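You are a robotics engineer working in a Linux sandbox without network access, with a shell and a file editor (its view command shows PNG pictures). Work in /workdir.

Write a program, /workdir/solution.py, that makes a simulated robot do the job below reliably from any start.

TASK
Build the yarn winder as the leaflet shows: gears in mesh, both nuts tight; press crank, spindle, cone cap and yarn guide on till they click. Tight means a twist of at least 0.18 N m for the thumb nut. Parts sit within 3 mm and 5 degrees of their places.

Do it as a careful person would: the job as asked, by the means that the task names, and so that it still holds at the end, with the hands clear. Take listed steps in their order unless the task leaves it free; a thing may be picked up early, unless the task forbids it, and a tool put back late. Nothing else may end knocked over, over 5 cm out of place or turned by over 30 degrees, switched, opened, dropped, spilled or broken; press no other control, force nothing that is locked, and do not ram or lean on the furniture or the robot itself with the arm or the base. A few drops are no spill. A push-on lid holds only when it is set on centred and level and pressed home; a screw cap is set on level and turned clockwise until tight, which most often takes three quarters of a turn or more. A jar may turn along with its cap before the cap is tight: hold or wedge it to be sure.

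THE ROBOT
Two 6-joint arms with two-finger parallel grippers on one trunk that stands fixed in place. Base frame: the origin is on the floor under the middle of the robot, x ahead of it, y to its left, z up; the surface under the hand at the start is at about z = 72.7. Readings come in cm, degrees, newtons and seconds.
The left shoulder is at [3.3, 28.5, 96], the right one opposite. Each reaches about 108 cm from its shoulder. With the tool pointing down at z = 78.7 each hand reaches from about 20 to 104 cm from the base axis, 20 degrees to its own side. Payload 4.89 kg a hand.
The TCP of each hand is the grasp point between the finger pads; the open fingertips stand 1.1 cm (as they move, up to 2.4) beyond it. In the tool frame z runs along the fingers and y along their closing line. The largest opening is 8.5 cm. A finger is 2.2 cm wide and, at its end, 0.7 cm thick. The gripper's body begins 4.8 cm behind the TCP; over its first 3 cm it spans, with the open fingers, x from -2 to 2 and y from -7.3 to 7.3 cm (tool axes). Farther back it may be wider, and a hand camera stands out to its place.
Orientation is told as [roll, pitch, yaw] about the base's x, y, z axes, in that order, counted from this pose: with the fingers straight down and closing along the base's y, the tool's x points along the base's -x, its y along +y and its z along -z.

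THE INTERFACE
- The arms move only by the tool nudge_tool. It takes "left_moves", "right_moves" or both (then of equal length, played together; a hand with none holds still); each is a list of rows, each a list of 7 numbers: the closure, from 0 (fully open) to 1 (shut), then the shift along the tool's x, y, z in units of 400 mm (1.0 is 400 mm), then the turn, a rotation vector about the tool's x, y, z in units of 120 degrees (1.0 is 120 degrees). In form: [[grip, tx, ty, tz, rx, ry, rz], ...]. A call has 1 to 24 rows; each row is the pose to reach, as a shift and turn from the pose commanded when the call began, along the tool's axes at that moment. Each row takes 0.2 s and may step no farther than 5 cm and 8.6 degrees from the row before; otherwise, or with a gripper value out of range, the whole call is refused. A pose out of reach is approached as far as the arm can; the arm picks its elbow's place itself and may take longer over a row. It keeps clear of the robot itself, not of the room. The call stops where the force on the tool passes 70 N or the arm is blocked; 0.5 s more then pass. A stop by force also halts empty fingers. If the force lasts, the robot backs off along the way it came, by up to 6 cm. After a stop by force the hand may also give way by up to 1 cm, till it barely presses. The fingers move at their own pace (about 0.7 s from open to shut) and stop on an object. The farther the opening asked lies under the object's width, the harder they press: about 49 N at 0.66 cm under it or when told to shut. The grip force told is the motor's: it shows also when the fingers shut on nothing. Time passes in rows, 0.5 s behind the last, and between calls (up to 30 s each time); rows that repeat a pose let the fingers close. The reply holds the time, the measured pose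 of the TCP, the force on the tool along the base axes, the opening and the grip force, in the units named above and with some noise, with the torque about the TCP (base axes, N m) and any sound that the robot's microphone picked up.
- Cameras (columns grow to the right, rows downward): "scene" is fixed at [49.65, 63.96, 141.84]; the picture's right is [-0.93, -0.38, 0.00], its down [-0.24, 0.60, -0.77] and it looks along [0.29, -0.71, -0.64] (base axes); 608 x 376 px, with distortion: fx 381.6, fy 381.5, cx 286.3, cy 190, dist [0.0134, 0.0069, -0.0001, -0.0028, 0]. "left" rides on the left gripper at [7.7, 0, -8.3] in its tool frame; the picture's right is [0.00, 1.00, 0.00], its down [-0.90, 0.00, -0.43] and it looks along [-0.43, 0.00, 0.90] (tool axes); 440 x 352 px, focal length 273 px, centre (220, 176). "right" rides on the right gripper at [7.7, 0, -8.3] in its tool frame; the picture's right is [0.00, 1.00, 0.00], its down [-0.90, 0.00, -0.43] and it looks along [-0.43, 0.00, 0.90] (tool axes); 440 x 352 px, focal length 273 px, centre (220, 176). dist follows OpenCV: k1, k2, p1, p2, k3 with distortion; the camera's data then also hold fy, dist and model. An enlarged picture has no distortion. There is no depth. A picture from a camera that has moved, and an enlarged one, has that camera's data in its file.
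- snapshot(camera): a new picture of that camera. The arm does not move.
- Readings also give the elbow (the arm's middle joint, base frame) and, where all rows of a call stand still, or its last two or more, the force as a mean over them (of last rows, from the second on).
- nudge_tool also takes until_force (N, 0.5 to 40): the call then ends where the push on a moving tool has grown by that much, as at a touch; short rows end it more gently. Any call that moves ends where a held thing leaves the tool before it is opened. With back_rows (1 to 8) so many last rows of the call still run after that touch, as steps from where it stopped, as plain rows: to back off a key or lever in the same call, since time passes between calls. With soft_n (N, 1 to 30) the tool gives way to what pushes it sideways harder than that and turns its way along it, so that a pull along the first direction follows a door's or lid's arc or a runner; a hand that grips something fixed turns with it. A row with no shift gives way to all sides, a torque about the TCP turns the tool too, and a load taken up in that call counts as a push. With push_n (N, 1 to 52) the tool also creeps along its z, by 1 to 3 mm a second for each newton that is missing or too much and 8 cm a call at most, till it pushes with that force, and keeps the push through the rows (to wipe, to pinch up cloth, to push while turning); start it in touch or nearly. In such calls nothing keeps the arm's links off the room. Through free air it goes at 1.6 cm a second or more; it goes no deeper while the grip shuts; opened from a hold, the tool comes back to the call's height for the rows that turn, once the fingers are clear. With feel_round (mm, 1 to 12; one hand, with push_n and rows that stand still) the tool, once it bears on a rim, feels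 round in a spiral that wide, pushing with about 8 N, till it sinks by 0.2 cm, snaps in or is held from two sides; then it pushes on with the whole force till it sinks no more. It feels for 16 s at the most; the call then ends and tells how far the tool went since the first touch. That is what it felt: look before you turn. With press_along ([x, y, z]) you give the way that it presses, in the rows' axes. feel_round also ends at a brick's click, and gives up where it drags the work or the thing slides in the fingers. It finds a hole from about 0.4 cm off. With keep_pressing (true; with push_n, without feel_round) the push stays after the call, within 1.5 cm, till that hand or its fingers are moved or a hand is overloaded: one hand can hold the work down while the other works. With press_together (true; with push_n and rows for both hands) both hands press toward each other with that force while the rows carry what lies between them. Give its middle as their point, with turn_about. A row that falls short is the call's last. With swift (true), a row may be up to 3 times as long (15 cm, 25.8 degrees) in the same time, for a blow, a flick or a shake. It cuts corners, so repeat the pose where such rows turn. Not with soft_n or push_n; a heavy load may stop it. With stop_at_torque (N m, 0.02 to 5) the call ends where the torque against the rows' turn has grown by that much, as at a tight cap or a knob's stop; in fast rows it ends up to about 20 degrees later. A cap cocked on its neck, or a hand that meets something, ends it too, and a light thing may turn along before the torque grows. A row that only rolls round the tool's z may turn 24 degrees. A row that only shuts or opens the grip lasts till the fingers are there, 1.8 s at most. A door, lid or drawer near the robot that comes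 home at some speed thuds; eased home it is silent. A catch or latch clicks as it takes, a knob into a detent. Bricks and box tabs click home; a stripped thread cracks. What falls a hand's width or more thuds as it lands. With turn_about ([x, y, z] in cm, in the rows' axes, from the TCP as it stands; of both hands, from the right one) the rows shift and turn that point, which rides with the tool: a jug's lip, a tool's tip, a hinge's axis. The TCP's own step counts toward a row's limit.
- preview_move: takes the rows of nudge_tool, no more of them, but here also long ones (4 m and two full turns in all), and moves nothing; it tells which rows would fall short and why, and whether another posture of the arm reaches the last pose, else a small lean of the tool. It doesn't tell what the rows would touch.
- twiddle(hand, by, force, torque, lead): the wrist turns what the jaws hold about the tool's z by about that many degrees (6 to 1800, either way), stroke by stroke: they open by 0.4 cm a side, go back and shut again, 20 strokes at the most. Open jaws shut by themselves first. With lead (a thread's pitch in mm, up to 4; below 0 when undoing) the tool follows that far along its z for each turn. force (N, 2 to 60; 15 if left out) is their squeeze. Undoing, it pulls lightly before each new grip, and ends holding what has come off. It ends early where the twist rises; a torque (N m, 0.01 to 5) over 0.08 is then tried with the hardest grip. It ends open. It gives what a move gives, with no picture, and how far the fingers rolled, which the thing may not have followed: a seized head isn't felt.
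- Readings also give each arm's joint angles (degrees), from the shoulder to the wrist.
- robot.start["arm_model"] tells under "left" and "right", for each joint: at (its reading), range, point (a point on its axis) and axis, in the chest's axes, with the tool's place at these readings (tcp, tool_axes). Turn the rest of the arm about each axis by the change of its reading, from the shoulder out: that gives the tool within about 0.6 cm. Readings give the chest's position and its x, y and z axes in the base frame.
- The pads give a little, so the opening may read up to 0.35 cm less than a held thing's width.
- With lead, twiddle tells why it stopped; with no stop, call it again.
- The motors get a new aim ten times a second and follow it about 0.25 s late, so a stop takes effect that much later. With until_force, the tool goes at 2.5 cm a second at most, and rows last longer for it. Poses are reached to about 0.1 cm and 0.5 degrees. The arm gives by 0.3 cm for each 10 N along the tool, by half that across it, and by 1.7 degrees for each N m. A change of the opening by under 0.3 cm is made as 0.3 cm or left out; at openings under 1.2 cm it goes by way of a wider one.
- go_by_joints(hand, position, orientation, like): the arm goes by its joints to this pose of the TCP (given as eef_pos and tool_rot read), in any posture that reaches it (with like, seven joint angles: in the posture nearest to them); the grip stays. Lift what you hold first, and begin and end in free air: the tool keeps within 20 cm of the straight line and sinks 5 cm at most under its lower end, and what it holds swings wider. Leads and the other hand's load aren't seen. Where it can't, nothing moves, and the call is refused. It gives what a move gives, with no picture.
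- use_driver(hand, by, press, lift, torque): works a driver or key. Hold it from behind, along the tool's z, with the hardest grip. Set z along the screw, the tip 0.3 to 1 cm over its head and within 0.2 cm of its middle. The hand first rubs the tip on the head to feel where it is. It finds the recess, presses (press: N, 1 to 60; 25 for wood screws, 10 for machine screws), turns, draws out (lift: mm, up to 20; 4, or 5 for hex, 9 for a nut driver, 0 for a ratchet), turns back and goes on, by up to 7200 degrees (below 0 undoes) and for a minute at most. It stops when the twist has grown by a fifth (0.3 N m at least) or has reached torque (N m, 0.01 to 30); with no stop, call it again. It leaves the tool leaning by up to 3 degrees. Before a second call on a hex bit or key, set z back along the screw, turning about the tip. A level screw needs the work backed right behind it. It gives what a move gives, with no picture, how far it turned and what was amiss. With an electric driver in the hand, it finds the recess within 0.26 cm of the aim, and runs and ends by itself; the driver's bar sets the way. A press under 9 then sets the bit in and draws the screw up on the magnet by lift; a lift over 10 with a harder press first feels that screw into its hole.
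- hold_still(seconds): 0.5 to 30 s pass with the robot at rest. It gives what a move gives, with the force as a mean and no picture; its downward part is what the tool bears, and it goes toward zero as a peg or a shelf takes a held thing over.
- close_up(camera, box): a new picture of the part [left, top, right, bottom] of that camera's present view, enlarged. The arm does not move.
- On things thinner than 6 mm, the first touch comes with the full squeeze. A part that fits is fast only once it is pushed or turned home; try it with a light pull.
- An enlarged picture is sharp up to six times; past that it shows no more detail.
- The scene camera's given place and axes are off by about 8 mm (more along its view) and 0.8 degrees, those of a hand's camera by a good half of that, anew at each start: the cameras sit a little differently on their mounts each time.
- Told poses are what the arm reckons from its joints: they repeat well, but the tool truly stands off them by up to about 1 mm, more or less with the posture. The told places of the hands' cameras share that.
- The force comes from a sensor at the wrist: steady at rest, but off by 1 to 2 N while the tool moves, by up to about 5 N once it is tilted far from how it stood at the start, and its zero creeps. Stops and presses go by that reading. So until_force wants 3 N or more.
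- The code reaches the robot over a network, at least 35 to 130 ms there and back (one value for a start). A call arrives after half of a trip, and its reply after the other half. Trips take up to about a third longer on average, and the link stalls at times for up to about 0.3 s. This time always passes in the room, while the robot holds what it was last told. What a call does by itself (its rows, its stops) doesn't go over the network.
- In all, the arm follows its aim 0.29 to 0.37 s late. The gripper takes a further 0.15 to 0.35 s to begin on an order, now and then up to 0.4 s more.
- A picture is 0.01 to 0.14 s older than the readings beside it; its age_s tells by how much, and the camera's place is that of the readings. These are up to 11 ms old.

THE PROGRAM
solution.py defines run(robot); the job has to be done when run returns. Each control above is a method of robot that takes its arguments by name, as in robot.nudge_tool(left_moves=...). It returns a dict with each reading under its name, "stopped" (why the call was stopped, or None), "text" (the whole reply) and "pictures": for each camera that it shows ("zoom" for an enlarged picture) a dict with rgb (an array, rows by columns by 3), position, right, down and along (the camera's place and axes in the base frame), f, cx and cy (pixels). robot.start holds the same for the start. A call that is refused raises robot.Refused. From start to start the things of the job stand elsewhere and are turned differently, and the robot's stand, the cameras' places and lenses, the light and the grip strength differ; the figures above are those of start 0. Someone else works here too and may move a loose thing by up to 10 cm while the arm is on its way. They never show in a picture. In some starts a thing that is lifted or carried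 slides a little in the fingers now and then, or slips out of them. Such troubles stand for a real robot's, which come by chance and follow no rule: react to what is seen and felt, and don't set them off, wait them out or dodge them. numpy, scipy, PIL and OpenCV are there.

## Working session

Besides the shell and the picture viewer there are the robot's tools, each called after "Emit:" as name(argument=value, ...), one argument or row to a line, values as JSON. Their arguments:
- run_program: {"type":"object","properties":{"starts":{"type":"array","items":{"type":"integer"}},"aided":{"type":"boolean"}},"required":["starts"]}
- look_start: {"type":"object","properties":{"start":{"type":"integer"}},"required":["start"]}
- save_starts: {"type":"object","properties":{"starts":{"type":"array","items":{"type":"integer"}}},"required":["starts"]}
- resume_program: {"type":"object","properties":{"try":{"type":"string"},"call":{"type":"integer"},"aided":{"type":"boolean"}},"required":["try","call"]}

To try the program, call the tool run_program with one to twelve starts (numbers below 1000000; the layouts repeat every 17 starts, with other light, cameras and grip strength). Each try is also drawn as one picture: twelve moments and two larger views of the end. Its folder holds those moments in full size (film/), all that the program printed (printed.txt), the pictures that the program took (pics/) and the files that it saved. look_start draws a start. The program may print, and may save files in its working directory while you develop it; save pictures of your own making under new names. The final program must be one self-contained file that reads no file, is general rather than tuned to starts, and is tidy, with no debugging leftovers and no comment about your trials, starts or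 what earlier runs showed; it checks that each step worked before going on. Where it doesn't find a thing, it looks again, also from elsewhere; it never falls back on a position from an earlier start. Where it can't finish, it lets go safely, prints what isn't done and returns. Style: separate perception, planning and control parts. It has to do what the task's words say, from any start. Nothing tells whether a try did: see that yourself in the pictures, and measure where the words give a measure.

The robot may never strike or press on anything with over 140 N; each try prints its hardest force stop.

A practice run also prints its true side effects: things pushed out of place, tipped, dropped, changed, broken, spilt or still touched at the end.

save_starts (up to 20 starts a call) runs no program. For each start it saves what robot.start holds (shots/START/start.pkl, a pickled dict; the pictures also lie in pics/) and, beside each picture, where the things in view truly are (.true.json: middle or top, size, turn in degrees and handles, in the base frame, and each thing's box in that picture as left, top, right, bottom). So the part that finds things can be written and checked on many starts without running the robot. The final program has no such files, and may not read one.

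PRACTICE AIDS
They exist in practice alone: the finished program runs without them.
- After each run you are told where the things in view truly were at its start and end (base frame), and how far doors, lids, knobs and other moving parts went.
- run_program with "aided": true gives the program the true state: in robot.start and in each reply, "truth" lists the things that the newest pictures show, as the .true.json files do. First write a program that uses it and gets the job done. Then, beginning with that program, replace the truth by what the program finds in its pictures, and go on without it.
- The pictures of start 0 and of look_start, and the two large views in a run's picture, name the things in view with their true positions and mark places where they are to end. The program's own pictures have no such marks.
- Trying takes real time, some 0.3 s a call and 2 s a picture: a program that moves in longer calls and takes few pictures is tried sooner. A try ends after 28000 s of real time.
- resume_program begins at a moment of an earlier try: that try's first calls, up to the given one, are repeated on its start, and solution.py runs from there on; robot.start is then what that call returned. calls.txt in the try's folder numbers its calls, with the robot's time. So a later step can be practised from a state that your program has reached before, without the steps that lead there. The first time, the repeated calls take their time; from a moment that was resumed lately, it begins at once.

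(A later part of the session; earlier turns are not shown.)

```bash
cd /workdir && cat src/20_vision.py src/30_find.py
```

```text
# ---------------------------------------------------------------------------
# Perception: pictures and edge fitting
# ---------------------------------------------------------------------------

class View:
    """A picture with its camera, and the things known to stand in its way."""

    def __init__(self, picture, camera=None, screens=(), balance=1.0):
        self.rgb = np.asarray(picture["rgb"])
        axes = np.column_stack([picture["right"], picture["down"], picture["along"]])
        self.camera = pose(picture["position"], axes) if camera is None else camera
        self.balance = balance
        self.focal = picture["f"]
        self.centre = np.array([picture["cx"], picture["cy"]], float) - 0.5
        self.size = np.array(self.rgb.shape[1::-1])
        self.screens = list(screens)
        self.soft = cv2.GaussianBlur(self.rgb.astype(np.float32), (0, 0), 1.0)

    @property
    def eye(self):
        return self.camera[:3, 3]

    def project(self, points):
        local = (np.asarray(points) - self.eye) @ self.camera[:3, :3]
        return self.focal * local[..., :2] / np.maximum(local[..., 2:], 0.5) + self.centre

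    def rays(self, pixels):
        flat = (np.asarray(pixels, float) - self.centre) / self.focal
        return unit(np.concatenate([flat, np.ones_like(flat[..., :1])], -1)) @ self.camera[:3, :3].T

    def on_level(self, pixels, height):
        rays = self.rays(pixels)
        return self.eye + rays * (height - self.eye[2]) / np.minimum(rays[..., 2:], -0.05)

    def scale_at(self, point):
        """Pixels to a cm."""
        return self.focal / max((point - self.eye) @ self.camera[:3, 2], 1.0)

    def frames(self, pixels, margin=2):
        return np.all((pixels >= margin) & (pixels < self.size - 1 - margin), axis=-1)

    def sample(self, pixels):
        pixels = pixels.astype(np.float32)
        return cv2.remap(self.soft, pixels[..., 0], pixels[..., 1], cv2.INTER_LINEAR,
                         borderMode=cv2.BORDER_REPLICATE)

    def shows(self, points):
        """Which of the points are in the picture with nothing known in front of them."""
        shows = self.frames(self.project(points))
        for screen, place in self.screens:
            back = inverse(place)
            shows[shows] = ~screen.hides(carry(back, points[shows]), carry(back, self.eye), -0.03)
        return shows

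    def outline(self, shape, frame):
        """The shape's edge points that show: own coordinates, pixels and normals."""
        own, tangents = shape.edges_from(carry(inverse(frame), self.eye))
        shows = self.shows(carry(frame, own))
        own, tangents = own[shows], tangents[shows]
        pixels = self.project(carry(frame, own))
        along = self.project(carry(frame, own + 0.01 * tangents)) - pixels
        return own, pixels, unit(along[:, ::-1] * [1, -1])

    def silhouette(self, shape, frame, shrink=1.0):
        """For each pixel, of the picture shrunk by a factor, which solid shows there (from 1)."""
        canvas = np.zeros((self.size[::-1] * shrink).round().astype(int), np.uint8)
        solids = [carry(frame, solid) for solid in shape.solids]
        for index in np.argsort([-length(solid.mean(axis=0) - self.eye) for solid in solids]):
            corners = ((self.project(solids[index]) + 0.5) * shrink - 0.5) * 16
            cv2.fillConvexPoly(canvas, cv2.convexHull(corners.astype(np.int32)), int(index) + 1, shift=4)
        return canvas

    def edges_near(self, pixels, normals, reach):
        """The strongest steps in colour along each normal: their offsets and strengths."""
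        offsets = np.arange(-reach - 2, reach + 3)
        track = pixels[:, None] + offsets[:, None] * normals[:, None]
        aside = (normals[:, ::-1] * [1.2, -1.2])[:, None]
        colour = (self.sample(track - aside) + self.sample(track + aside)) / 2
        step = np.linalg.norm(colour[:, 2:] - colour[:, :-2], axis=2)
        before, here, after = step[:, :-2], step[:, 1:-1], step[:, 2:]
        peak = (here > before) & (here >= after)
        place = offsets[2:-2] + 0.5 * (before - after) / np.minimum(before - 2 * here + after, -1e-6)
        faint = 5 + 0.06 * colour[:, 2:-2].mean(axis=2)
        strength = peak * here ** 2 / (here ** 2 + faint ** 2)
        best = np.argsort(-strength, axis=1)[:, :6]
        strength = np.take_along_axis(strength, best, 1)
        return np.where(strength > 0, np.take_along_axis(place, best, 1), 0), strength

    def best_shift(self, pixels, normals, reach):
        """The shift in pixels, up to `reach`, that lays the most points on edges."""
        stride = max(1, int(np.ceil(reach / 22)))
        blurred = cv2.GaussianBlur(self.soft, (0, 0), 0.5 * stride)
        dx, dy = (cv2.Sobel(blurred, cv2.CV_32F, a, 1 - a) * np.sqrt(stride) / 4 for a in (1, 0))
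        pad = reach + stride + 1
        tensor = np.pad(np.dstack([(dx * dx).sum(2), 2 * (dx * dy).sum(2), (dy * dy).sum(2)]),
                        ((pad, pad), (pad, pad), (0, 0)))
        pick = np.linspace(0, len(pixels) - 1, min(len(pixels), 300)).astype(int)
        (u, v), (nx, ny) = pixels[pick].round().astype(int).T + pad, normals[pick].T
        score = 0
        for a, b, mix in zip(u, v, np.column_stack([nx * nx, nx * ny, ny * ny])):
            energy = tensor[b - reach:b + reach + 1:stride, a - reach:a + reach + 1:stride] @ mix
            score = score + energy / (energy + 300)
        row, column = np.unravel_index(np.argmax(score), score.shape)
        return np.array([column, row]) * stride - reach


def pixel_rates(view, frame, own, normals):
    """How fast edge points move along their normals with a small motion of their frame."""
    to_camera = inverse(view.camera) @ frame
    local = carry(to_camera, own)
    depth = local[:, 2:]
    push = np.hstack([normals, -(normals * local[:, :2]).sum(1, keepdims=True) / depth])
    push = (view.focal / depth * push) @ to_camera[:3, :3]
    return np.hstack([push, np.cross(own, push)])


class Fit:
    """A fitted pose, how many of its edge points should show and the share of them that do."""

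    def __init__(self, frame, support=0.0, count=0):
        self.frame, self.support, self.count, self.score = frame, support, count, support


def slide_into_place(shape, frame, views, doubt, spread=None):
    """Shifts a pose, by up to `doubt`, to where its outline matches best."""
    spread = np.full(3, doubt) if spread is None else np.array(spread[:3])
    normal, pull = np.diag((0.03 / spread) ** 2), np.zeros(3)
    for view in views:
        own, pixels, normals = view.outline(shape, frame)
        if len(own) < 15:
            continue
        middle = own.mean(axis=0)
        scale = view.scale_at(carry(frame, middle))
        shift = view.best_shift(pixels, normals, int(doubt * scale) + 2)
        rates = pixel_rates(view, frame, np.array([middle, middle]), np.eye(2))[:, :3] / scale
        normal += rates.T @ rates
        pull += rates.T @ shift / scale
    return frame @ pose(np.linalg.solve(normal, pull))


def fit_edges(shape, frame, views, doubt=0.2, spread=(1, 1, 1, 10, 10, 10), anchor=None):
    """Refines a pose so that the shape's edges fall on the pictures' edges.

    `doubt` is how far off an edge may be at first; `spread` tells how far the pose is
    expected from `anchor`, along and about its own axes.
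    """
    anchor = frame if anchor is None else anchor
    prior = np.diag(1 / np.r_[spread[:3], np.radians(spread[3:])] ** 2)
    fit = Fit(frame)
    for width in np.geomspace(doubt, 0.025, 4):
        matches = []
        for view in views:
            own, pixels, normals = view.outline(shape, frame)
            if len(own) >= 10:
                scale = view.scale_at(carry(frame, own.mean(axis=0)))
                blur = max(0.9, 0.6 * width * scale)
                offsets, strength = view.edges_near(pixels, normals, int(2.5 * blur) + 2)
                offsets += (pixels * normals).sum(1, keepdims=True)
                matches.append((view, own, normals, offsets, strength, blur, scale))
        if not matches:
            return fit
        for _ in range(5):
            information, pull, seen = np.zeros((6, 6)), np.zeros(6), []
            for view, own, normals, offsets, strength, blur, scale in matches:
                miss = offsets - (view.project(carry(frame, own)) * normals).sum(1, keepdims=True)
                belief = strength * np.exp(-0.5 * (miss / blur) ** 2)
                belief /= belief.sum(axis=1, keepdims=True) + 0.15
                belief *= min(1, 60 / len(own)) / (0.4 ** 2 + (0.012 * scale) ** 2)
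                rates = pixel_rates(view, frame, own, normals)
                information += rates.T @ (belief.sum(axis=1, keepdims=True) * rates)
                pull += rates.T @ (belief * miss).sum(axis=1)
                near = np.exp(-0.5 * (miss / max(1.2, 0.025 * scale)) ** 2)
                seen.append((strength * near).max(axis=1))
            pull -= prior @ motion_of(inverse(anchor) @ frame)
            frame = frame @ small_motion(np.linalg.solve(information + prior, pull))
        fit = Fit(frame, float(np.concatenate(seen).mean()), sum(map(len, seen)))
    return fit


# ---------------------------------------------------------------------------
# Perception: colours and search
# ---------------------------------------------------------------------------

BOARD_COLOUR = np.array([0.79, 1.0, 0.83])
# For each paint: its hue, how far that may be off, and its least saturation.
PAINTS = {"red": (356, 13, 0.22), "blue": (220, 20, 0.3), "purple": (270, 24, 0.25),
          "yellow": (52, 11, 0.3), "orange": (22, 10, 0.5), "brass": (46, 11, 0.35),
          "wood": (34, 14, 0.22), "green": (140, 50, 0.09)}
# Scores from which a match is worth a second look, is believed, and needs no second look.
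POSSIBLE, LIKELY, SURE = 0.42, 0.5, 0.66
LOOSELY, STANDING = (0.7, 0.7, 0.7, 6, 6, 6), (1, 1, 1, 0.01, 0.01, 5)


def likeness(rgb, paint, balance=1.0, glare=0.0):
    """How much each pixel looks like a paint, from 0 to 1; white glare counts as `glare`."""
    bright = np.clip((rgb.min(axis=-1) - 190) / 40, 0, 1)
    burnt = np.clip((rgb[..., 0] - 242) / 8, 0, 1)
    rgb = (rgb * (balance + (1 - balance) * bright[..., None]) + 4).astype(np.float32)
    hue, saturation, value = cv2.split(cv2.cvtColor(rgb / 255, cv2.COLOR_RGB2HSV))

    def over(amount, limit, softness):
        return np.clip(0.5 + (amount - limit) / softness, 0, 1)

    if paint == "black":
        match = over(0.04 + 0.12 * value, saturation * value, 0.04)
        match *= np.maximum(over(0.36, value, 0.25), glare)
    elif paint == "white":
        match = over(0.15, saturation, 0.08) * over(value, 0.38, 0.3)
    else:
        middle, span, least = PAINTS[paint]
        if middle < 60:
            middle, span, least = middle + 8 * burnt, span + 8 * burnt, least * (1 - 0.3 * burnt)
        match = over(span, np.abs(wrap(hue - middle)), 0.8 * span) * over(saturation, least, least / 2)
    return np.maximum(match, glare * bright).astype(np.float32)


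def white_balance(view):
    """The gains that give the board its own colour."""
    colour = np.median(view.soft[likeness(view.soft, "green") > 0.5], axis=0)
    return np.nan_to_num(BOARD_COLOUR * colour[1] / colour, nan=1.0)


def guess_winder(views):
    """Roughly where the base stands, as a gap in the middle of the green board, and how
    well the pictures agree with that."""
    xs, ys = np.arange(20, 140, 0.5), np.arange(-100, 100, 0.5)
    grid = np.dstack([*np.meshgrid(xs, ys), np.full((len(ys), len(xs)), TABLE_HEIGHT + 1)])
    green = np.zeros(grid.shape[:2], np.float32)
    for view in views:
        pixels = view.project(grid)
        shows = view.frames(pixels)
        green[shows & (green == 0)] = -1
        green[shows & (likeness(view.sample(pixels), "green") > 0.5)] = 1
    patch = np.dstack(np.meshgrid(*[np.arange(-50, 50.1, 0.5)] * 2))
    guesses = []
    for yaw in range(-140, -39, 2):
        local = patch @ turn(Z, yaw)[:2, :2]
        outside, from_base = off_board(local), (np.abs(local) - [13.8, 5.5]).max(axis=-1)
        pattern = np.select([from_base < 0, from_base < 3, outside < 0, outside < 3], [-4, 3, 1, -1])
        score = cv2.filter2D(green, -1, pattern.astype(np.float32), borderType=cv2.BORDER_CONSTANT)
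        place = grid[np.unravel_index(np.argmax(score), score.shape)]
        guesses.append((pose(place, turn(Z, yaw)), score.max() / np.abs(pattern).sum()))
    return max(guesses, key=lambda guess: guess[1])


def off_board(points):
    """How far points of the winder frame lie outside the board's edge."""
    return (np.abs(np.asarray(points)[..., :2] - BOARD_MIDDLE) - BOARD_HALF).max(axis=-1)


def blobs(view, part, scale, searched, count):
    """The pixels within `searched` where a spot of the part's size and paint stands out most."""
    radius = part.girth * scale
    match = likeness(view.soft, part.paint, view.balance, 0.5 if part.size < 6 else 0)
    inner = cv2.GaussianBlur(np.dstack([np.sqrt(view.soft), match]), (0, 0), 0.45 * radius)
    around = np.array([np.roll(inner, step, (0, 1))
                       for step in circle(2 * radius, 0, 8)[:, :2].round().astype(int)])
    contrast = np.sort(np.linalg.norm((around - inner)[..., :3], axis=-1), axis=0)[:3].mean(axis=0)
    paint = np.maximum(0, inner[..., 3] - 0.5 * around[..., 3].mean(axis=0))
    score = searched * contrast / (contrast + 3) * (0.2 + paint)
    for _ in range(count):
        _, best, _, pixel = cv2.minMaxLoc(score)
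        if best < 0.13:
            return
        yield best, pixel
        cv2.circle(score, pixel, int((1.2 + 0.3 * part.size) * scale), 0, -1)


def agreement(part, frame, view):
    """How well a pose agrees with a picture, from 0 to 1: the edges have to show, on
    every side, and the colour has to be right."""
    _, pixels, normals = view.outline(part.shape, frame)
    solid = view.silhouette(part.shape, frame, 0.25)
    rows, columns = np.nonzero(solid)
    inside = np.column_stack([columns, rows]) * 4 + 1.5
    middle = carry(frame, part.middle)
    depth = length(middle - view.eye) - min(part.size / 2, 1)
    shows = view.shows(view.eye + depth * view.rays(inside))
    if shows.sum() < 10 or len(pixels) < 20:
        return 0.0
    offsets, strength = view.edges_near(pixels, normals, 5)
    near = np.exp(-0.5 * (offsets / max(1.4, 0.035 * view.scale_at(middle))) ** 2)
    seen = (strength * near).max(axis=1)
    outward = normals * np.sign(((pixels - pixels.mean(axis=0)) * normals).sum(1, keepdims=True))
    sides = circle(1, 0, 12)[:, :2] @ outward.T > 0.9
    weakest = ((sides @ seen + 0.5 * seen.mean()) / (sides.sum(axis=1) + 1)).min()
    colours = view.sample(inside[None, shows])
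    paints = np.array(part.shape.paints)[solid[rows, columns][shows] - 1]
    share = sum(likeness(colours[:, paints == paint], paint, view.balance, 0.7).sum()
                for paint in set(paints)) / len(paints)
    framed = view.frames(view.project(carry(frame, part.shape.skin))).mean()
    return (0.55 * seen.mean() + 0.45 * weakest) * min(1.0, 0.3 + share) * min(1.0, 0.2 + framed)


def attitudes(part, yaw, any_way):
    """The ways in which a part may lie: at rest on a level top, or leaning on something."""
    ups = [Z] + part.rests
    if any_way:
        ups = [turn(Z, spin) @ up for up in tilted(*range(20, 180, 20))
               for spin in np.arange(0, 360, 360 if part.round else 30 / up[0])]
    for up in ups:
        level = abs(up[2]) > 0.999
        span = (1 if part.round else part.period) if level else 360
        for spin in np.arange(0, span, 10 if level else 20 if any_way else 15):
            yield turn(Z, yaw + spin) @ swing(up, Z)


def rough_poses(part, view, point, floor, turns):
    """Lays the part in each attitude on the floor near a point and slides it over the
    picture; gives the poses at which it matches, the best first."""
    shrink = min(1.0, (36 + 2 * part.size) / (part.size * view.scale_at(point)))
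    small = cv2.resize(view.soft, tuple((view.size * shrink).round().astype(int).tolist()),
                       interpolation=cv2.INTER_AREA)
    dx, dy = (cv2.Sobel(small, cv2.CV_32F, a, 1 - a) / 4 for a in (1, 0))
    layers = []
    for angle in np.arange(8) * np.pi / 8:
        across = ((dx * np.cos(angle) + dy * np.sin(angle)) ** 2).sum(axis=2)
        whole = (dx * dx + dy * dy).sum(axis=2) + (8 + 0.15 * small.mean(axis=2)) ** 2
        layers.append(cv2.GaussianBlur((across / whole) ** 2, (0, 0), 0.7))
    paints = sorted(set(part.shape.paints))
    layers += [likeness(small, paint, view.balance, 0.7) for paint in paints]
    reach = int((0.8 + 0.4 * part.size) * shrink * view.scale_at(point))
    layers = np.pad(np.array(layers, np.float32), [(0, 0)] + [(reach, reach + 1)] * 2)
    windows = np.lib.stride_tricks.sliding_window_view(layers, [2 * reach + 1] * 2, (1, 2))
    layer_of = 8 + np.array([paints.index(paint) for paint in [part.paint] + part.shape.paints])
    bare = copy.copy(view)
    bare.screens = []
    aim, poses = view.project(point), []
    for axes in turns:
        height = floor - ((part.shape.corners - part.middle) @ axes[2]).min()
        frame = pose(view.on_level(aim, height) - axes @ part.middle, axes)
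        _, pixels, normals = bare.outline(part.shape, frame)
        solid = view.silhouette(part.shape, frame, shrink)
        fringe = (cv2.dilate(solid, np.ones((7, 7))) > 0) & (solid == 0)
        if len(pixels) < 15 or not fringe.any():
            continue
        direction = np.round(np.arctan2(normals[:, 1], normals[:, 0]) * 8 / np.pi).astype(int) % 8
        taps = ((1.0, direction, *((pixels + 0.5) * shrink).astype(int).T[::-1]),
                (0.6, layer_of[solid[solid > 0]], *np.nonzero(solid)),
                (-0.6, layer_of[solid[fringe]], *np.nonzero(fringe)))
        score = 0
        for weight, layer, row, column in taps:
            some = np.linspace(0, len(layer) - 1, 110).astype(int)
            score = score + weight * windows[layer[some], row[some], column[some]].mean(axis=0)
        _, best, _, shift = cv2.minMaxLoc(score)
        middle = view.on_level(aim + (np.array(shift) - reach) / shrink, height)
        poses.append((best, pose(middle - axes @ part.middle, axes)))
    return [frame for _, frame in sorted(poses, key=lambda entry: -entry[0])]


def refine(part, frame, views, doubt, spread):
    """Fits a part from a pose that is nearly right; of a gear, it also finds the teeth."""
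    spins = np.array([0, 0.25, -0.25, 0.5]) * part.period if 0 < part.period < 90 else [0]
    fit = max((fit_edges(part.shape, spun(frame, spin), views, doubt, spread) for spin in spins),
              key=lambda fit: fit.support)
    fit.score = float(np.mean([agreement(part, fit.frame, view) for view in views]))
    return fit


def merit(fit):
    """Ranks the fits of one part: of two that agree alike, more edges tell more."""
    return fit.score + max(0, fit.score - 0.3) * fit.count ** 0.5


def recognise(part, view, point, floor, yaw):
    """The poses that a part may have near a point of a picture, the best first."""
    fits = [Fit(pose(point))]
    for any_way in (False, True) if part.rests else (False,):
        leaning = 0
        for frame in rough_poses(part, view, point, floor, attitudes(part, yaw, any_way)):
            level = part.round and abs(frame[2, 2]) > 0.999
            leaning += not level
            if level or leaning <= 4:
                fits.append(refine(part, frame, [view], 0.1 + 0.025 * part.size, LOOSELY))
        fits.sort(key=merit, reverse=True)
        if not (0.12 if part.size > 6 else 0.35) < fits[0].score < SURE:
            break
    return fits


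def examine(part, frame, views, floor, yaw):
    """Fits a part, thought to lie at a pose, to pictures from several places."""
    def fit_from(start):
        return refine(part, slide_into_place(part.shape, start, views, 0.8), views, 0.15, LOOSELY)

    fits = [fit_from(frame)]
    if fits[0].score < SURE + 0.05:
        guesses = recognise(part, views[-1], carry(frame, part.middle), floor, yaw)
        fits += [fit_from(guess.frame) for guess in guesses[:3] if guess.score > 0.25]
    fit = max(fits, key=merit)
    if part is SLEEVE and fit.frame[2, 2] < 0:
        fit.frame = fit.frame @ pose(2 * part.middle, turn(X, 180))
    if fit.frame[2, 2] > 0.99 and abs(fit.frame[2, 3] - floor) < 0.4:
        level = turned_about(fit.frame, carry(fit.frame, part.middle), swing(fit.frame[:3, 2], Z))
        standing = refine(part, level, views, 0.1, STANDING)
        if standing.score > fit.score - 0.08:
            return standing
    return fit


def fit_near(shape, frame, view, doubt, spin, lifts=(0,)):
    """Fits an upright shape that may be off by `doubt` sideways and by `spin` in its turn."""
    starts = [shifted(spun(frame, angle), lift * Z) for lift in lifts for angle in range(-spin, spin + 1, 2)]
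    starts = [slide_into_place(shape, start, [view], doubt, (doubt, doubt, 0.01)) for start in starts]
    return max((fit_edges(shape, start, [view], 0.4, STANDING) for start in starts),
               key=lambda fit: fit.support)


def fit_pads(opening, tool, views):
    """Where the finger pads seem to be, in the tool's frame."""
    pads, fit = pad_shape(opening), Fit(tool)
    for view in views:
        view.screens = []
    for doubt in (1.5, 0.3):
        start = slide_into_place(pads, fit.frame, views, doubt)
        fit = fit_edges(pads, start, views, 0.1, (1, 1, 1, 0.6, 0.6, 0.6), tool)
    return Fit(inverse(tool) @ fit.frame, fit.support)


def searched_area(view, board):
    """The pixels that show the table round the board, clear of the hand and the leaflet."""
    pixels = np.dstack(np.meshgrid(*map(np.arange, view.size)))
    spots = carry(inverse(board), view.on_level(pixels, board[2, 3] + 1))
    x, y = spots[..., 0], spots[..., 1]
    hand = cv2.dilate(view.silhouette(*view.screens[0]), np.ones((25, 25))) > 0
    leaflet = (y > 21) & (np.abs(x - 2.5) < 27)
    on_table = (off_board(spots) < 16) & (y > -24)
    return on_table & view.frames(pixels, 12) & (pixels[..., 1] < 255) & ~hand & ~leaflet


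def fit_held(part, frame, grip, view):
    """The pose of a part in the fingers, and whether it has slid; `grip` lies where the
    pads hold it and has the tool's axes."""
    inside = inverse(grip) @ frame
    held = Group([(part.shape, inside)])
    still = fit_edges(held, grip, [view], 0.08, (0.03, 0.05, 0.02, 0.3, 0.15, 2))
    spread, slid = (0.4, 0.06, 0.4, 5 if part in (CONE, PLATE) else 0.5, 5, 4), []
    for pitch in (0, -8, 8, -20, 20) if still.support < 0.55 else (0,):
        start = slide_into_place(held, grip @ pose(axes=turn(Y, pitch)), [view], 0.8, spread)
        slid.append(fit_edges(held, start, [view], 0.25, spread))
    slid = max(slid, key=lambda fit: fit.support)
    has_slid = slid.support > max(still.support + 0.1, 0.4)
    return (slid if has_slid else still).frame @ inside, has_slid


def fit_on_post(part, seat, travel, view):
    """The pose of a part that should have gone down its post to a seat."""
    fits = [refine(part, shifted(seat, height * Z), [view], 0.12, (0.04, 0.04, 0.3, 1.5, 1.5, 8))
            for height in np.arange(0, travel + 0.3, 0.6)]
    best = max(fits, key=lambda fit: fit.support)
    return best if best.support > fits[0].support + 0.08 else fits[0]
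```

```bash
cd /workdir && cat dev/hooks.py dev/mk.sh dev/util.py dev/logs.py; ls; ls tries 2>/dev/null | tail -5
```

```text
# ======================= development hooks (not part of the final program) =======================
import pickle,time,traceback,builtins
np.set_printoptions(suppress=True,precision=2,linewidth=170)
TN={'spindle':'cone spindle'}
class Rec:
    def __init__(s,r):s.r=r;s.start=r.start;s.Refused=r.Refused;s.truth=[];s.t=0;s.n=0;s.np=0;s.log=[]
    def __getattr__(s,n):
        def f(**k):
            s.n+=1
            try:r=getattr(s.r,n)(**k)
            except s.r.Refused as e:
                s.log.append((n,k,str(e)));print('REFUSED',n,e);raise
            s.t=r.get('time_s',s.t);s.reply=r
            if r.get('pictures'):s.truth=r.get('truth',[]);s.np+=1
            q={a:b for a,b in r.items() if a!='text'}
            q['pictures']={c:dict(p,rgb=cv2.imencode('.png',p['rgb'])[1]) for c,p in (r.get('pictures') or {}).items()}
            s.log.append((n,k,q))
            st=r.get('stopped')
            if st and 'changed by as much' not in st or r.get('heard') or 'feel_round' in k:print('      ~',n,st,r.get('heard'),[(a,b) for a,b in r.items() if not a.startswith(('left_','right_','chest','time','text','truth','pic','stopped','heard'))])
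            return r
        return f
R=None;T0=time.time()
def print(*a):builtins.print('%4d %4d'%(R.t,R.n),*a)
def vs(part,F):
    m=carry(F,part.middle);ts=[t for t in R.truth if t['name']==TN.get(part.name,part.name) and 'centre' in t]
    out='at %s tilt %.1f'%(carry(inverse(BLD.scene.winder),F[:3,3]),angle_between(F[:3,2],Z))
    if ts:
        t=min(ts,key=lambda t:length(m-t['centre']));out+=' | err %s truetilt %s'%(m-t['centre'],t['tilt'])
        if part.period:out+=' dyaw %.1f'%wrap(bearing(F[:3,0])-t['yaw'],part.period)
    return out
def overlay(v,shape,F,name):
    im=v.rgb.copy()
    for x,y in v.outline(shape,F)[1].round().astype(int):im[y:y+2,x:x+2]=(0,255,255)
    cv2.imwrite('o_%04d_%s.jpg'%(R.n,name.replace(' ','_')),im[...,::-1])
def after(owner,name):
    def deco(g):
        f=owner[name] if isinstance(owner,dict) else getattr(owner,name)
        def w(*a,**k):
            r=f(*a,**k)
            try:g(r,*a,**k)
            except Exception:traceback.print_exc()
            return r
        owner.__setitem__(name,w) if isinstance(owner,dict) else setattr(owner,name,w)
    return deco
G_=globals()
@after(G_,'examine')
def _(r,part,frame,views,*a):
    print('  examine',part.name,'%.2f'%r.score,vs(part,r.frame))
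    for i,v in enumerate(views):overlay(v,part.shape,r.frame,'ex%d_'%i+part.name)
@after(G_,'fit_pads')
def _(r,*a):print('  pads %.2f'%r.support)
@after(G_,'fit_held')
def _(r,part,frame,grip,view):
    m=motion_of(inverse(grip)@r[0]@inverse(frame)@grip)
    print('  held',part.name,'SLID' if r[1] else '','%.2f'%fit_edges(part.shape,r[0],[view],.03,[.001]*6).support,m[:3],np.degrees(m[3:]),vs(part,r[0]).partition('|')[2]);overlay(view,part.shape,r[0],'held_'+part.name)
@after(G_,'fit_on_post')
def _(r,part,seat,travel,view):print('  seat',part.name,'%.2f'%r.support,vs(part,r.frame));overlay(view,part.shape,r.frame,'seat_'+part.name)
@after(G_,'plan_move')
def _(m,scene,thing,step,*a):print('  plan',thing.part.name,m.side,'lean %d'%angle_between((thing.frame@m.tool)[:3,2],-Z),'w %.1f+%.1f'%(m.width,m.play),'seat' if m.stage is None else 'stage %s tilt %d'%(carry(inverse(scene.board),m.stage[:3,3]).round(),angle_between(m.stage[:3,2],Z)))
@after(Scene,'note')
def _(r,sc,t):print('  note',t.part.name,'%.2f'%t.score,vs(t.part,t.frame),'' if t in sc.loose else 'DROPPED')
@after(Scout,'note_base')
def _(r,s,side,F):print('  base',side,F[:3,3],'%.2f'%bearing(F[:3,0]))
@after(Scout,'survey')
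def _(r,s,spot,parts,depth):print(' surveyed',carry(inverse(s.scene.board),spot)[:2].round(),len(parts),depth,'pics',R.np)
@after(Builder,'aim')
def _(r,s,arm,step,goal):print('  aim',r[:3,3]-goal[:3,3])
@after(Builder,'thread_on')
def _(r,s,arm,step,goal,tool):print('  threaded',r,arm.tool[:3,3]-tool[:3,3],arm.push)
@after(Builder,'close_on')
def _(r,s,arm,grasp,move):print('  grip',arm.opening,arm.squeeze,arm.tool[:3,3]-grasp[:3,3])
@after(Arm,'wiggle')
def _(r,arm,p,a):print('  wiggle',a)
_press=Arm.press
def press(arm,depth):
    k=len(R.log);z=arm.tool[2,3];r=_press(arm,depth)
    print('  press',r,' '.join('%.2f/%d'%(q[arm.side+'_eef_pos'][2]-z,q[arm.side+'_wrist_force'][2]) for n,a,q in R.log[k:]));return r
Arm.press=press
@after(Arm,'run_nut_down')
def _(r,arm,place,arc,*a):print('  nut down',r,arc)
@after(Builder,'__init__')
def _(r,s,robot):
    global BLD;BLD=s
_step=Builder.do_step
def do_step(s,step):
    STATES[R.n]=dict(board=s.scene.board,winder=s.scene.winder,seen=dict(s.base_seen),loose=[(t.part.name,t.frame,t.score) for t in s.scene.loose],seated=[(p.name,f) for p,f in s.scene.seated],arms={k:(a.mount,a.balance) for k,a in s.arms.items()})
    print('STEP',step.part.name);_step(s,step)
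Builder.do_step=do_step;STATES={}
_run=run
def run(robot):
    global R;R=Rec(robot)
    try:_run(R)
    except Exception:traceback.print_exc();builtins.print(traceback.format_exc())
    finally:
        print('END real',int(time.time()-T0),'pics',R.np)
        pickle.dump((R.start,R.log),open('log.pkl','wb'));pickle.dump(STATES,open('states.pkl','wb'))
#!/bin/bash
# usage: mk.sh [extra files]
cd /workdir; cat src/*.py dev/hooks.py "$@" > solution.py; python -c "import solution"
import pickle,numpy as np,cv2,sys,glob,time
sys.path.insert(0,"/workdir")
import os
os.system("rm -f /tmp/m.png")
np.set_printoptions(suppress=True,linewidth=170,precision=3)
def sheet(ims,cols=4,out='/tmp/m.png',scale=1,labels=None):
    ims=[cv2.resize(np.ascontiguousarray(i),None,fx=scale,fy=scale,interpolation=cv2.INTER_AREA if scale<1 else cv2.INTER_LINEAR) for i in ims]
    ims=[np.dstack([i]*3) if i.ndim==2 else i for i in ims]
    h=max(i.shape[0] for i in ims);w=max(i.shape[1] for i in ims)
    W=np.zeros((h*((len(ims)+cols-1)//cols),w*min(cols,len(ims)),3),np.uint8)
    for k,i in enumerate(ims):
        i=i.astype(np.uint8).copy()
        if labels is not None:cv2.putText(i,str(labels[k]),(2,12),0,.45,(255,0,255),1)
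        W[h*(k//cols):h*(k//cols)+i.shape[0],w*(k%cols):w*(k%cols)+i.shape[1]]=i
    cv2.imwrite(out,W[...,::-1])
def load(*pats):
    import __main__
    for f in sorted(sum([glob.glob('/workdir/src/'+p+'*.py') for p in pats],[])): exec(compile(open(f).read(),f,'exec'),__main__.__dict__)
def draw(view,shape,frame,k=1,im=None,col=(0,255,255)):
    im=cv2.resize(view.rgb,None,fx=k,fy=k,interpolation=cv2.INTER_CUBIC) if im is None else im
    for p in view.outline(shape,frame)[1]:
        x,y=((p+.5)*k-.5).round().astype(int);im[y:y+2,x:x+2]=col
    return im
RUNS=sorted(glob.glob('/workdir/runs/01[34]_start*'))
def toolof(r,side):return pose(r[side+'_eef_pos'],Rotation.from_euler('xyz',r[side+'_tool_rot'],degrees=True).as_matrix()@downward(0))
def getlog(d):
    B,L=pickle.load(open(d+'/log.pkl','rb'));T={}
    for s in L:
        s['side']=s['args']['camera'];s['tool']=toolof(s['last'],s['side']);s['open']=s['last'][s['side']+'_opening']
        for t in s['reply'].get('truth',[]):
            if 'centre' in t:T.setdefault((t['name'],*[round(c) for c in t['centre']]),t)
    U=[]
    for t in T.values():
        if not any(u['name']==t['name'] and length(np.subtract(u['centre'],t['centre']))<1 for u in U):U.append(t)
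    return B,L,U
def picof(s):return dict(s['pic'],rgb=cv2.imdecode(s['pic']['png'],1))
def viewof(s,C=None):return View(picof(s),C,[(hand_shape(s['open']),s['tool'])])
MOUNT=pickle.load(open('/workdir/dev/mount14.pkl','rb'))
NAMES={'large gear':LARGE_GEAR,'idler gear':IDLER_GEAR,'small gear':SMALL_GEAR,'spacer sleeve':SLEEVE,'bridge plate':PLATE,'thumb nut':NUT,'crank':CRANK,'cone spindle':SPINDLE,'yarn cone':CONE,'cone cap':CAP,'yarn guide':GUIDE}
class Shot:
    def __init__(s,d,L,i):
        o=L[i];s.cam=o['tool']@MOUNT[d,o['side']];s.scr=[(hand_shape(o['open']),o['tool'])];s.view=View(picof(o),s.cam,s.scr);s.bal=s.view.balance=white_balance(s.view)
        W=cv2.resize(s.view.rgb,None,fx=4,fy=4,interpolation=cv2.INTER_CUBIC)
        for k in range(12):
            t=picof(L[i+1+k])['rgb'].astype(np.float32);r=W[352*(k//4):352*(k//4+1),440*(k%4):440*(k%4+1)]
            g=(cv2.blur(r.astype(np.float32),(121,121))+1)/(cv2.blur(t,(121,121))+1);r[:]=np.where(t>250,t,t*g).clip(0,255)
        s.W=W
    def close_up(s,P,span):
        v=s.view;half=PICTURE_SIZE/2*np.clip(span*v.scale_at(P)/440,.168,.995);m=np.clip(v.project(P)+.5,half,PICTURE_SIZE-half);k=220/half[0];o=m-half
        A=np.array([[4/k,0,4*o[0]+2/k-.5],[0,4/k,4*o[1]+2/k-.5]])
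        im=cv2.warpAffine(cv2.GaussianBlur(s.W,(0,0),1.5/k) if k<3 else s.W,A,(440,352),flags=cv2.INTER_CUBIC|cv2.WARP_INVERSE_MAP)
        return View(dict(rgb=im,f=v.focal*k,cx=(v.centre[0]+.5-o[0])*k,cy=(v.centre[1]+.5-o[1])*k,right=X,down=Y,along=Z),s.cam,s.scr,s.bal)
dev
lay.py
pics
runs
shots
solution.py
src
start0
```

```bash
cd /workdir && cat runs/015_start7/printed.txt | tail -90 | cut -c1-260; sed -n 318,345p runs/015_start7/calls.txt | cut -c1-200
```

```text
 256  190   held spacer sleeve  0.82 [ 0.05  0.   -0.03] [ 0.13  0.08 -0.03]  err [-0.04  0.01  0.05] truetilt 0
 256  191   aim [-0.03 -0.05  0.01]
 267  196   threaded True [ 0.06 -0.02  0.02] [-1.7  0.1  7. ]
 273  202   seat spacer sleeve 0.63 at [-11.48   0.05   2.66] tilt 4.8 | err [0.02 0.1  0.31] truetilt 0
 273  202   plan spacer sleeve right lean 4 w 1.8+1.2 seat
 291  210   examine spacer sleeve 0.60 at [-11.5    0.03   2.45] tilt 0.0 | err [0.   0.05 0.1 ] truetilt 0
 300  213   grip 1.8 41.2 [-0.    0.03  0.04]
 304  217   held spacer sleeve  0.77 [-0.    0.   -0.03] [-0.1   0.11 -0.02]  err [-0.04  0.07  0.16] truetilt 0
 304  218   aim [ 0.01  0.01 -0.01]
 312  220   threaded True [0.02 0.   0.02] [0.4 0.3 0.6]
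 317  224   seat spacer sleeve 0.89 at [-11.49  -0.02   2.41] tilt 1.0 | err [-0.01 -0.    0.09] truetilt 0
 317  224 The spacer sleeve is on.
 317  224 STEP spacer sleeve
 317  224   plan spacer sleeve right lean 1 w 1.8+1.2 seat
 327  231   examine spacer sleeve 0.75 at [ 4.63 -8.19  0.23] tilt 0.0 | err [-0.02  0.02  0.22] truetilt 0
 336  236 Trying again, as the fingers have not got the part.
 339  238   plan spacer sleeve left lean 0 w 1.8+1.2 seat
 356  246   examine spacer sleeve 0.01 at [ 4.53 -7.13 -0.17] tilt 0.0 | err [ 1.54 -9.34 -0.18] truetilt 0
 356  246 Trying again, as the spacer sleeve is not where it was seen.
 362  251   note spacer sleeve 0.90 at [-4.77 -9.09 -0.2 ] tilt 1.1 | err [ 0.08  0.07 -0.22] truetilt 0 
 362  251  surveyed [ 5. -8.] 1 4 pics 89
 362  251   plan spacer sleeve right lean 1 w 1.8+1.2 seat
 379  259   examine spacer sleeve 0.75 at [-4.74 -9.19  0.3 ] tilt 0.0 | err [-0.03  0.03  0.29] truetilt 0
 386  261   grip 1.77 41.4 [-0.02 -0.03  0.02]
 393  265   held spacer sleeve  0.83 [0.06 0.   0.03] [-0.02  0.1  -3.96]  err [-0.09 -0.12  0.22] truetilt 0
 393  266   aim [-0.02  0.01  0.  ]
 402  269       ~ nudge_tool stopped in row 1 (right hand): it sank and bears again, or is held from two sides; the commanded pose is now the measured one None [("right joints allow a turn about the tool's z of", [230.0, -110.0]), ('the right tool went since t
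 403  270   threaded True [ 0.   -0.06  0.16] [-0.2  0.1  1.3]
 408  274   seat spacer sleeve 0.93 at [7.82 0.01 2.41] tilt 1.3 | err [-0.06 -0.07  0.11] truetilt 0
 408  274 The spacer sleeve is on.
 408  274 STEP bridge plate
 408  274   plan bridge plate right lean 0 w 4.0+1.2 seat
 419  281   examine bridge plate 0.85 at [ 0.01 11.55  1.31] tilt 1.8 | err [-0.03 -0.03  0.11] truetilt 0 dyaw -0.2
 428  285   grip 4.0 40.6 [0.04 0.   0.02]
 434  289   held bridge plate  0.85 [ 0.03 -0.   -0.05] [-0.2   0.06 -0.05]  err [-0.06  0.    0.06] truetilt 2 dyaw -0.2
 434  290   aim [-0.02  0.06 -0.04]
 444  295   threaded True [ 0.07 -0.02  0.12] [0.5 0.2 0.6]
 448  299   seat bridge plate 0.82 at [-1.86  0.05  4.3 ] tilt 0.5 | err [0.01 0.02 0.15] truetilt 0 dyaw -0.1
 448  299 The bridge plate is on.
 448  299 STEP thumb nut
 448  299   plan thumb nut left lean 0 w 3.0+1.2 seat
 465  307   examine thumb nut 0.66 at [  2.49 -19.11   0.15] tilt 0.0 | err [-0.06  0.03  0.1 ] truetilt 0
 474  310   grip 2.87 40.6 [ 0.02 -0.01 -0.02]
 481  314   held thumb nut  0.78 [-0.02  0.   -0.02] [-0.05 -0.04 -0.2 ]  err [-0.01  0.04  0.11] truetilt 1
 481  315   aim [0.02 0.01 0.01]
 485  317   threaded True [-0.04 -0.04  0.8 ] [ 0.  -0.2  0.8]
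 489  321   seat thumb nut 0.85 at [-11.47  -0.05   5.81] tilt 0.4 | err [-0.04 -0.02  0.06] truetilt 0
 522  340 Trying again, as the nut is not between the fingers.
 525  342   plan thumb nut right lean 0 w 3.0+1.2 seat
 544  351   examine thumb nut 0.68 at [-11.53  -0.12   5.74] tilt 0.2 | err [-0.   -0.06  0.09] truetilt 0
 555  356   grip 2.87 40.3 [0.04 0.07 0.06]
 559  360   held thumb nut SLID 0.85 [ 0.03 -0.01  0.03] [-0.57 -6.43  0.18]  err [0.02 0.   0.15] truetilt 7
 561  363   held thumb nut SLID 0.74 [ 0.11  0.01 -0.07] [-0.1  -9.26 -0.47]  err [-0.08 -0.09  0.22] truetilt 6
 561  363 Trying again, as the thumb nut can't be put there as it is held.
 566  364 Giving up, as the right hand fell short: None. Not on yet: thumb nut, thumb nut, crank, spindle, yarn cone, cone cap, yarn guide.
 568  365       ~ nudge_tool stopped in row 9 (right hand): the held thing left the tool; the commanded pose is now the measured one thud [("right joints allow a turn about the tool's z of", [210.0, -140.0])]
Traceback (most recent call last):
  File "solution.py", line 2165, in run
    try:_run(R)
        ~~~~^^^
  File "solution.py", line 2072, in run
    builder.park(side)
    ~~~~~~~~~~~~^^^^^^
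  File "solution.py", line 1647, in park
    self.travel(self.arms[side], PARKED[side])
    ~~~~~~~~~~~^^^^^^^^^^^^^^^^^^^^^^^^^^^^^^^
  File "solution.py", line 1642, in travel
    if arm.play(way) or length(arm.tool[:3, 3] - goal[:3, 3]) > 1.5:
       ~~~~~~~~^^^^^
  File "solution.py", line 1514, in play
    raise Trouble(f"the {self.load.part.name} has left the fingers")
<run_path>.Trouble: the thumb nut has left the fingers
Traceback (most recent call last):
  File "solution.py", line 2165, in run
    try:_run(R)
        ~~~~^^^
  File "solution.py", line 2072, in run
    builder.park(side)
    ~~~~~~~~~~~~^^^^^^
  File "solution.py", line 1647, in park
    self.travel(self.arms[side], PARKED[side])
    ~~~~~~~~~~~^^^^^^^^^^^^^^^^^^^^^^^^^^^^^^^
  File "solution.py", line 1642, in travel
    if arm.play(way) or length(arm.tool[:3, 3] - goal[:3, 3]) > 1.5:
       ~~~~~~~~^^^^^
  File "solution.py", line 1514, in play
    raise Trouble(f"the {self.load.part.name} has left the fingers")
<run_path>.Trouble: the thumb nut has left the fingers

 568  365 END real 851 pics 108
318 486.4 s nudge_tool
319 488.6 s nudge_tool
320 489.7 s hold_still
321 489.8 s close_up
322 491.3 s nudge_tool
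323 492.6 s nudge_tool
324 493.7 s hold_still
325 498.6 s nudge_tool
326 499.6 s nudge_tool
327 500.5 s nudge_tool
328 501.4 s nudge_tool
329 503.5 s nudge_tool
330 505.4 s nudge_tool
331 506.3 s nudge_tool
332 507.2 s nudge_tool
333 508.1 s nudge_tool
334 512.8 s nudge_tool
335 514.6 s nudge_tool
336 515.5 s nudge_tool
337 516.4 s nudge_tool
338 517.3 s nudge_tool
339 520.8 s nudge_tool
340 522.1 s nudge_tool
341 524.2 s nudge_tool
342 525.3 s hold_still
343 531.8 s nudge_tool
344 533.9 s nudge_tool
345 535.0 s nudge_tool
```

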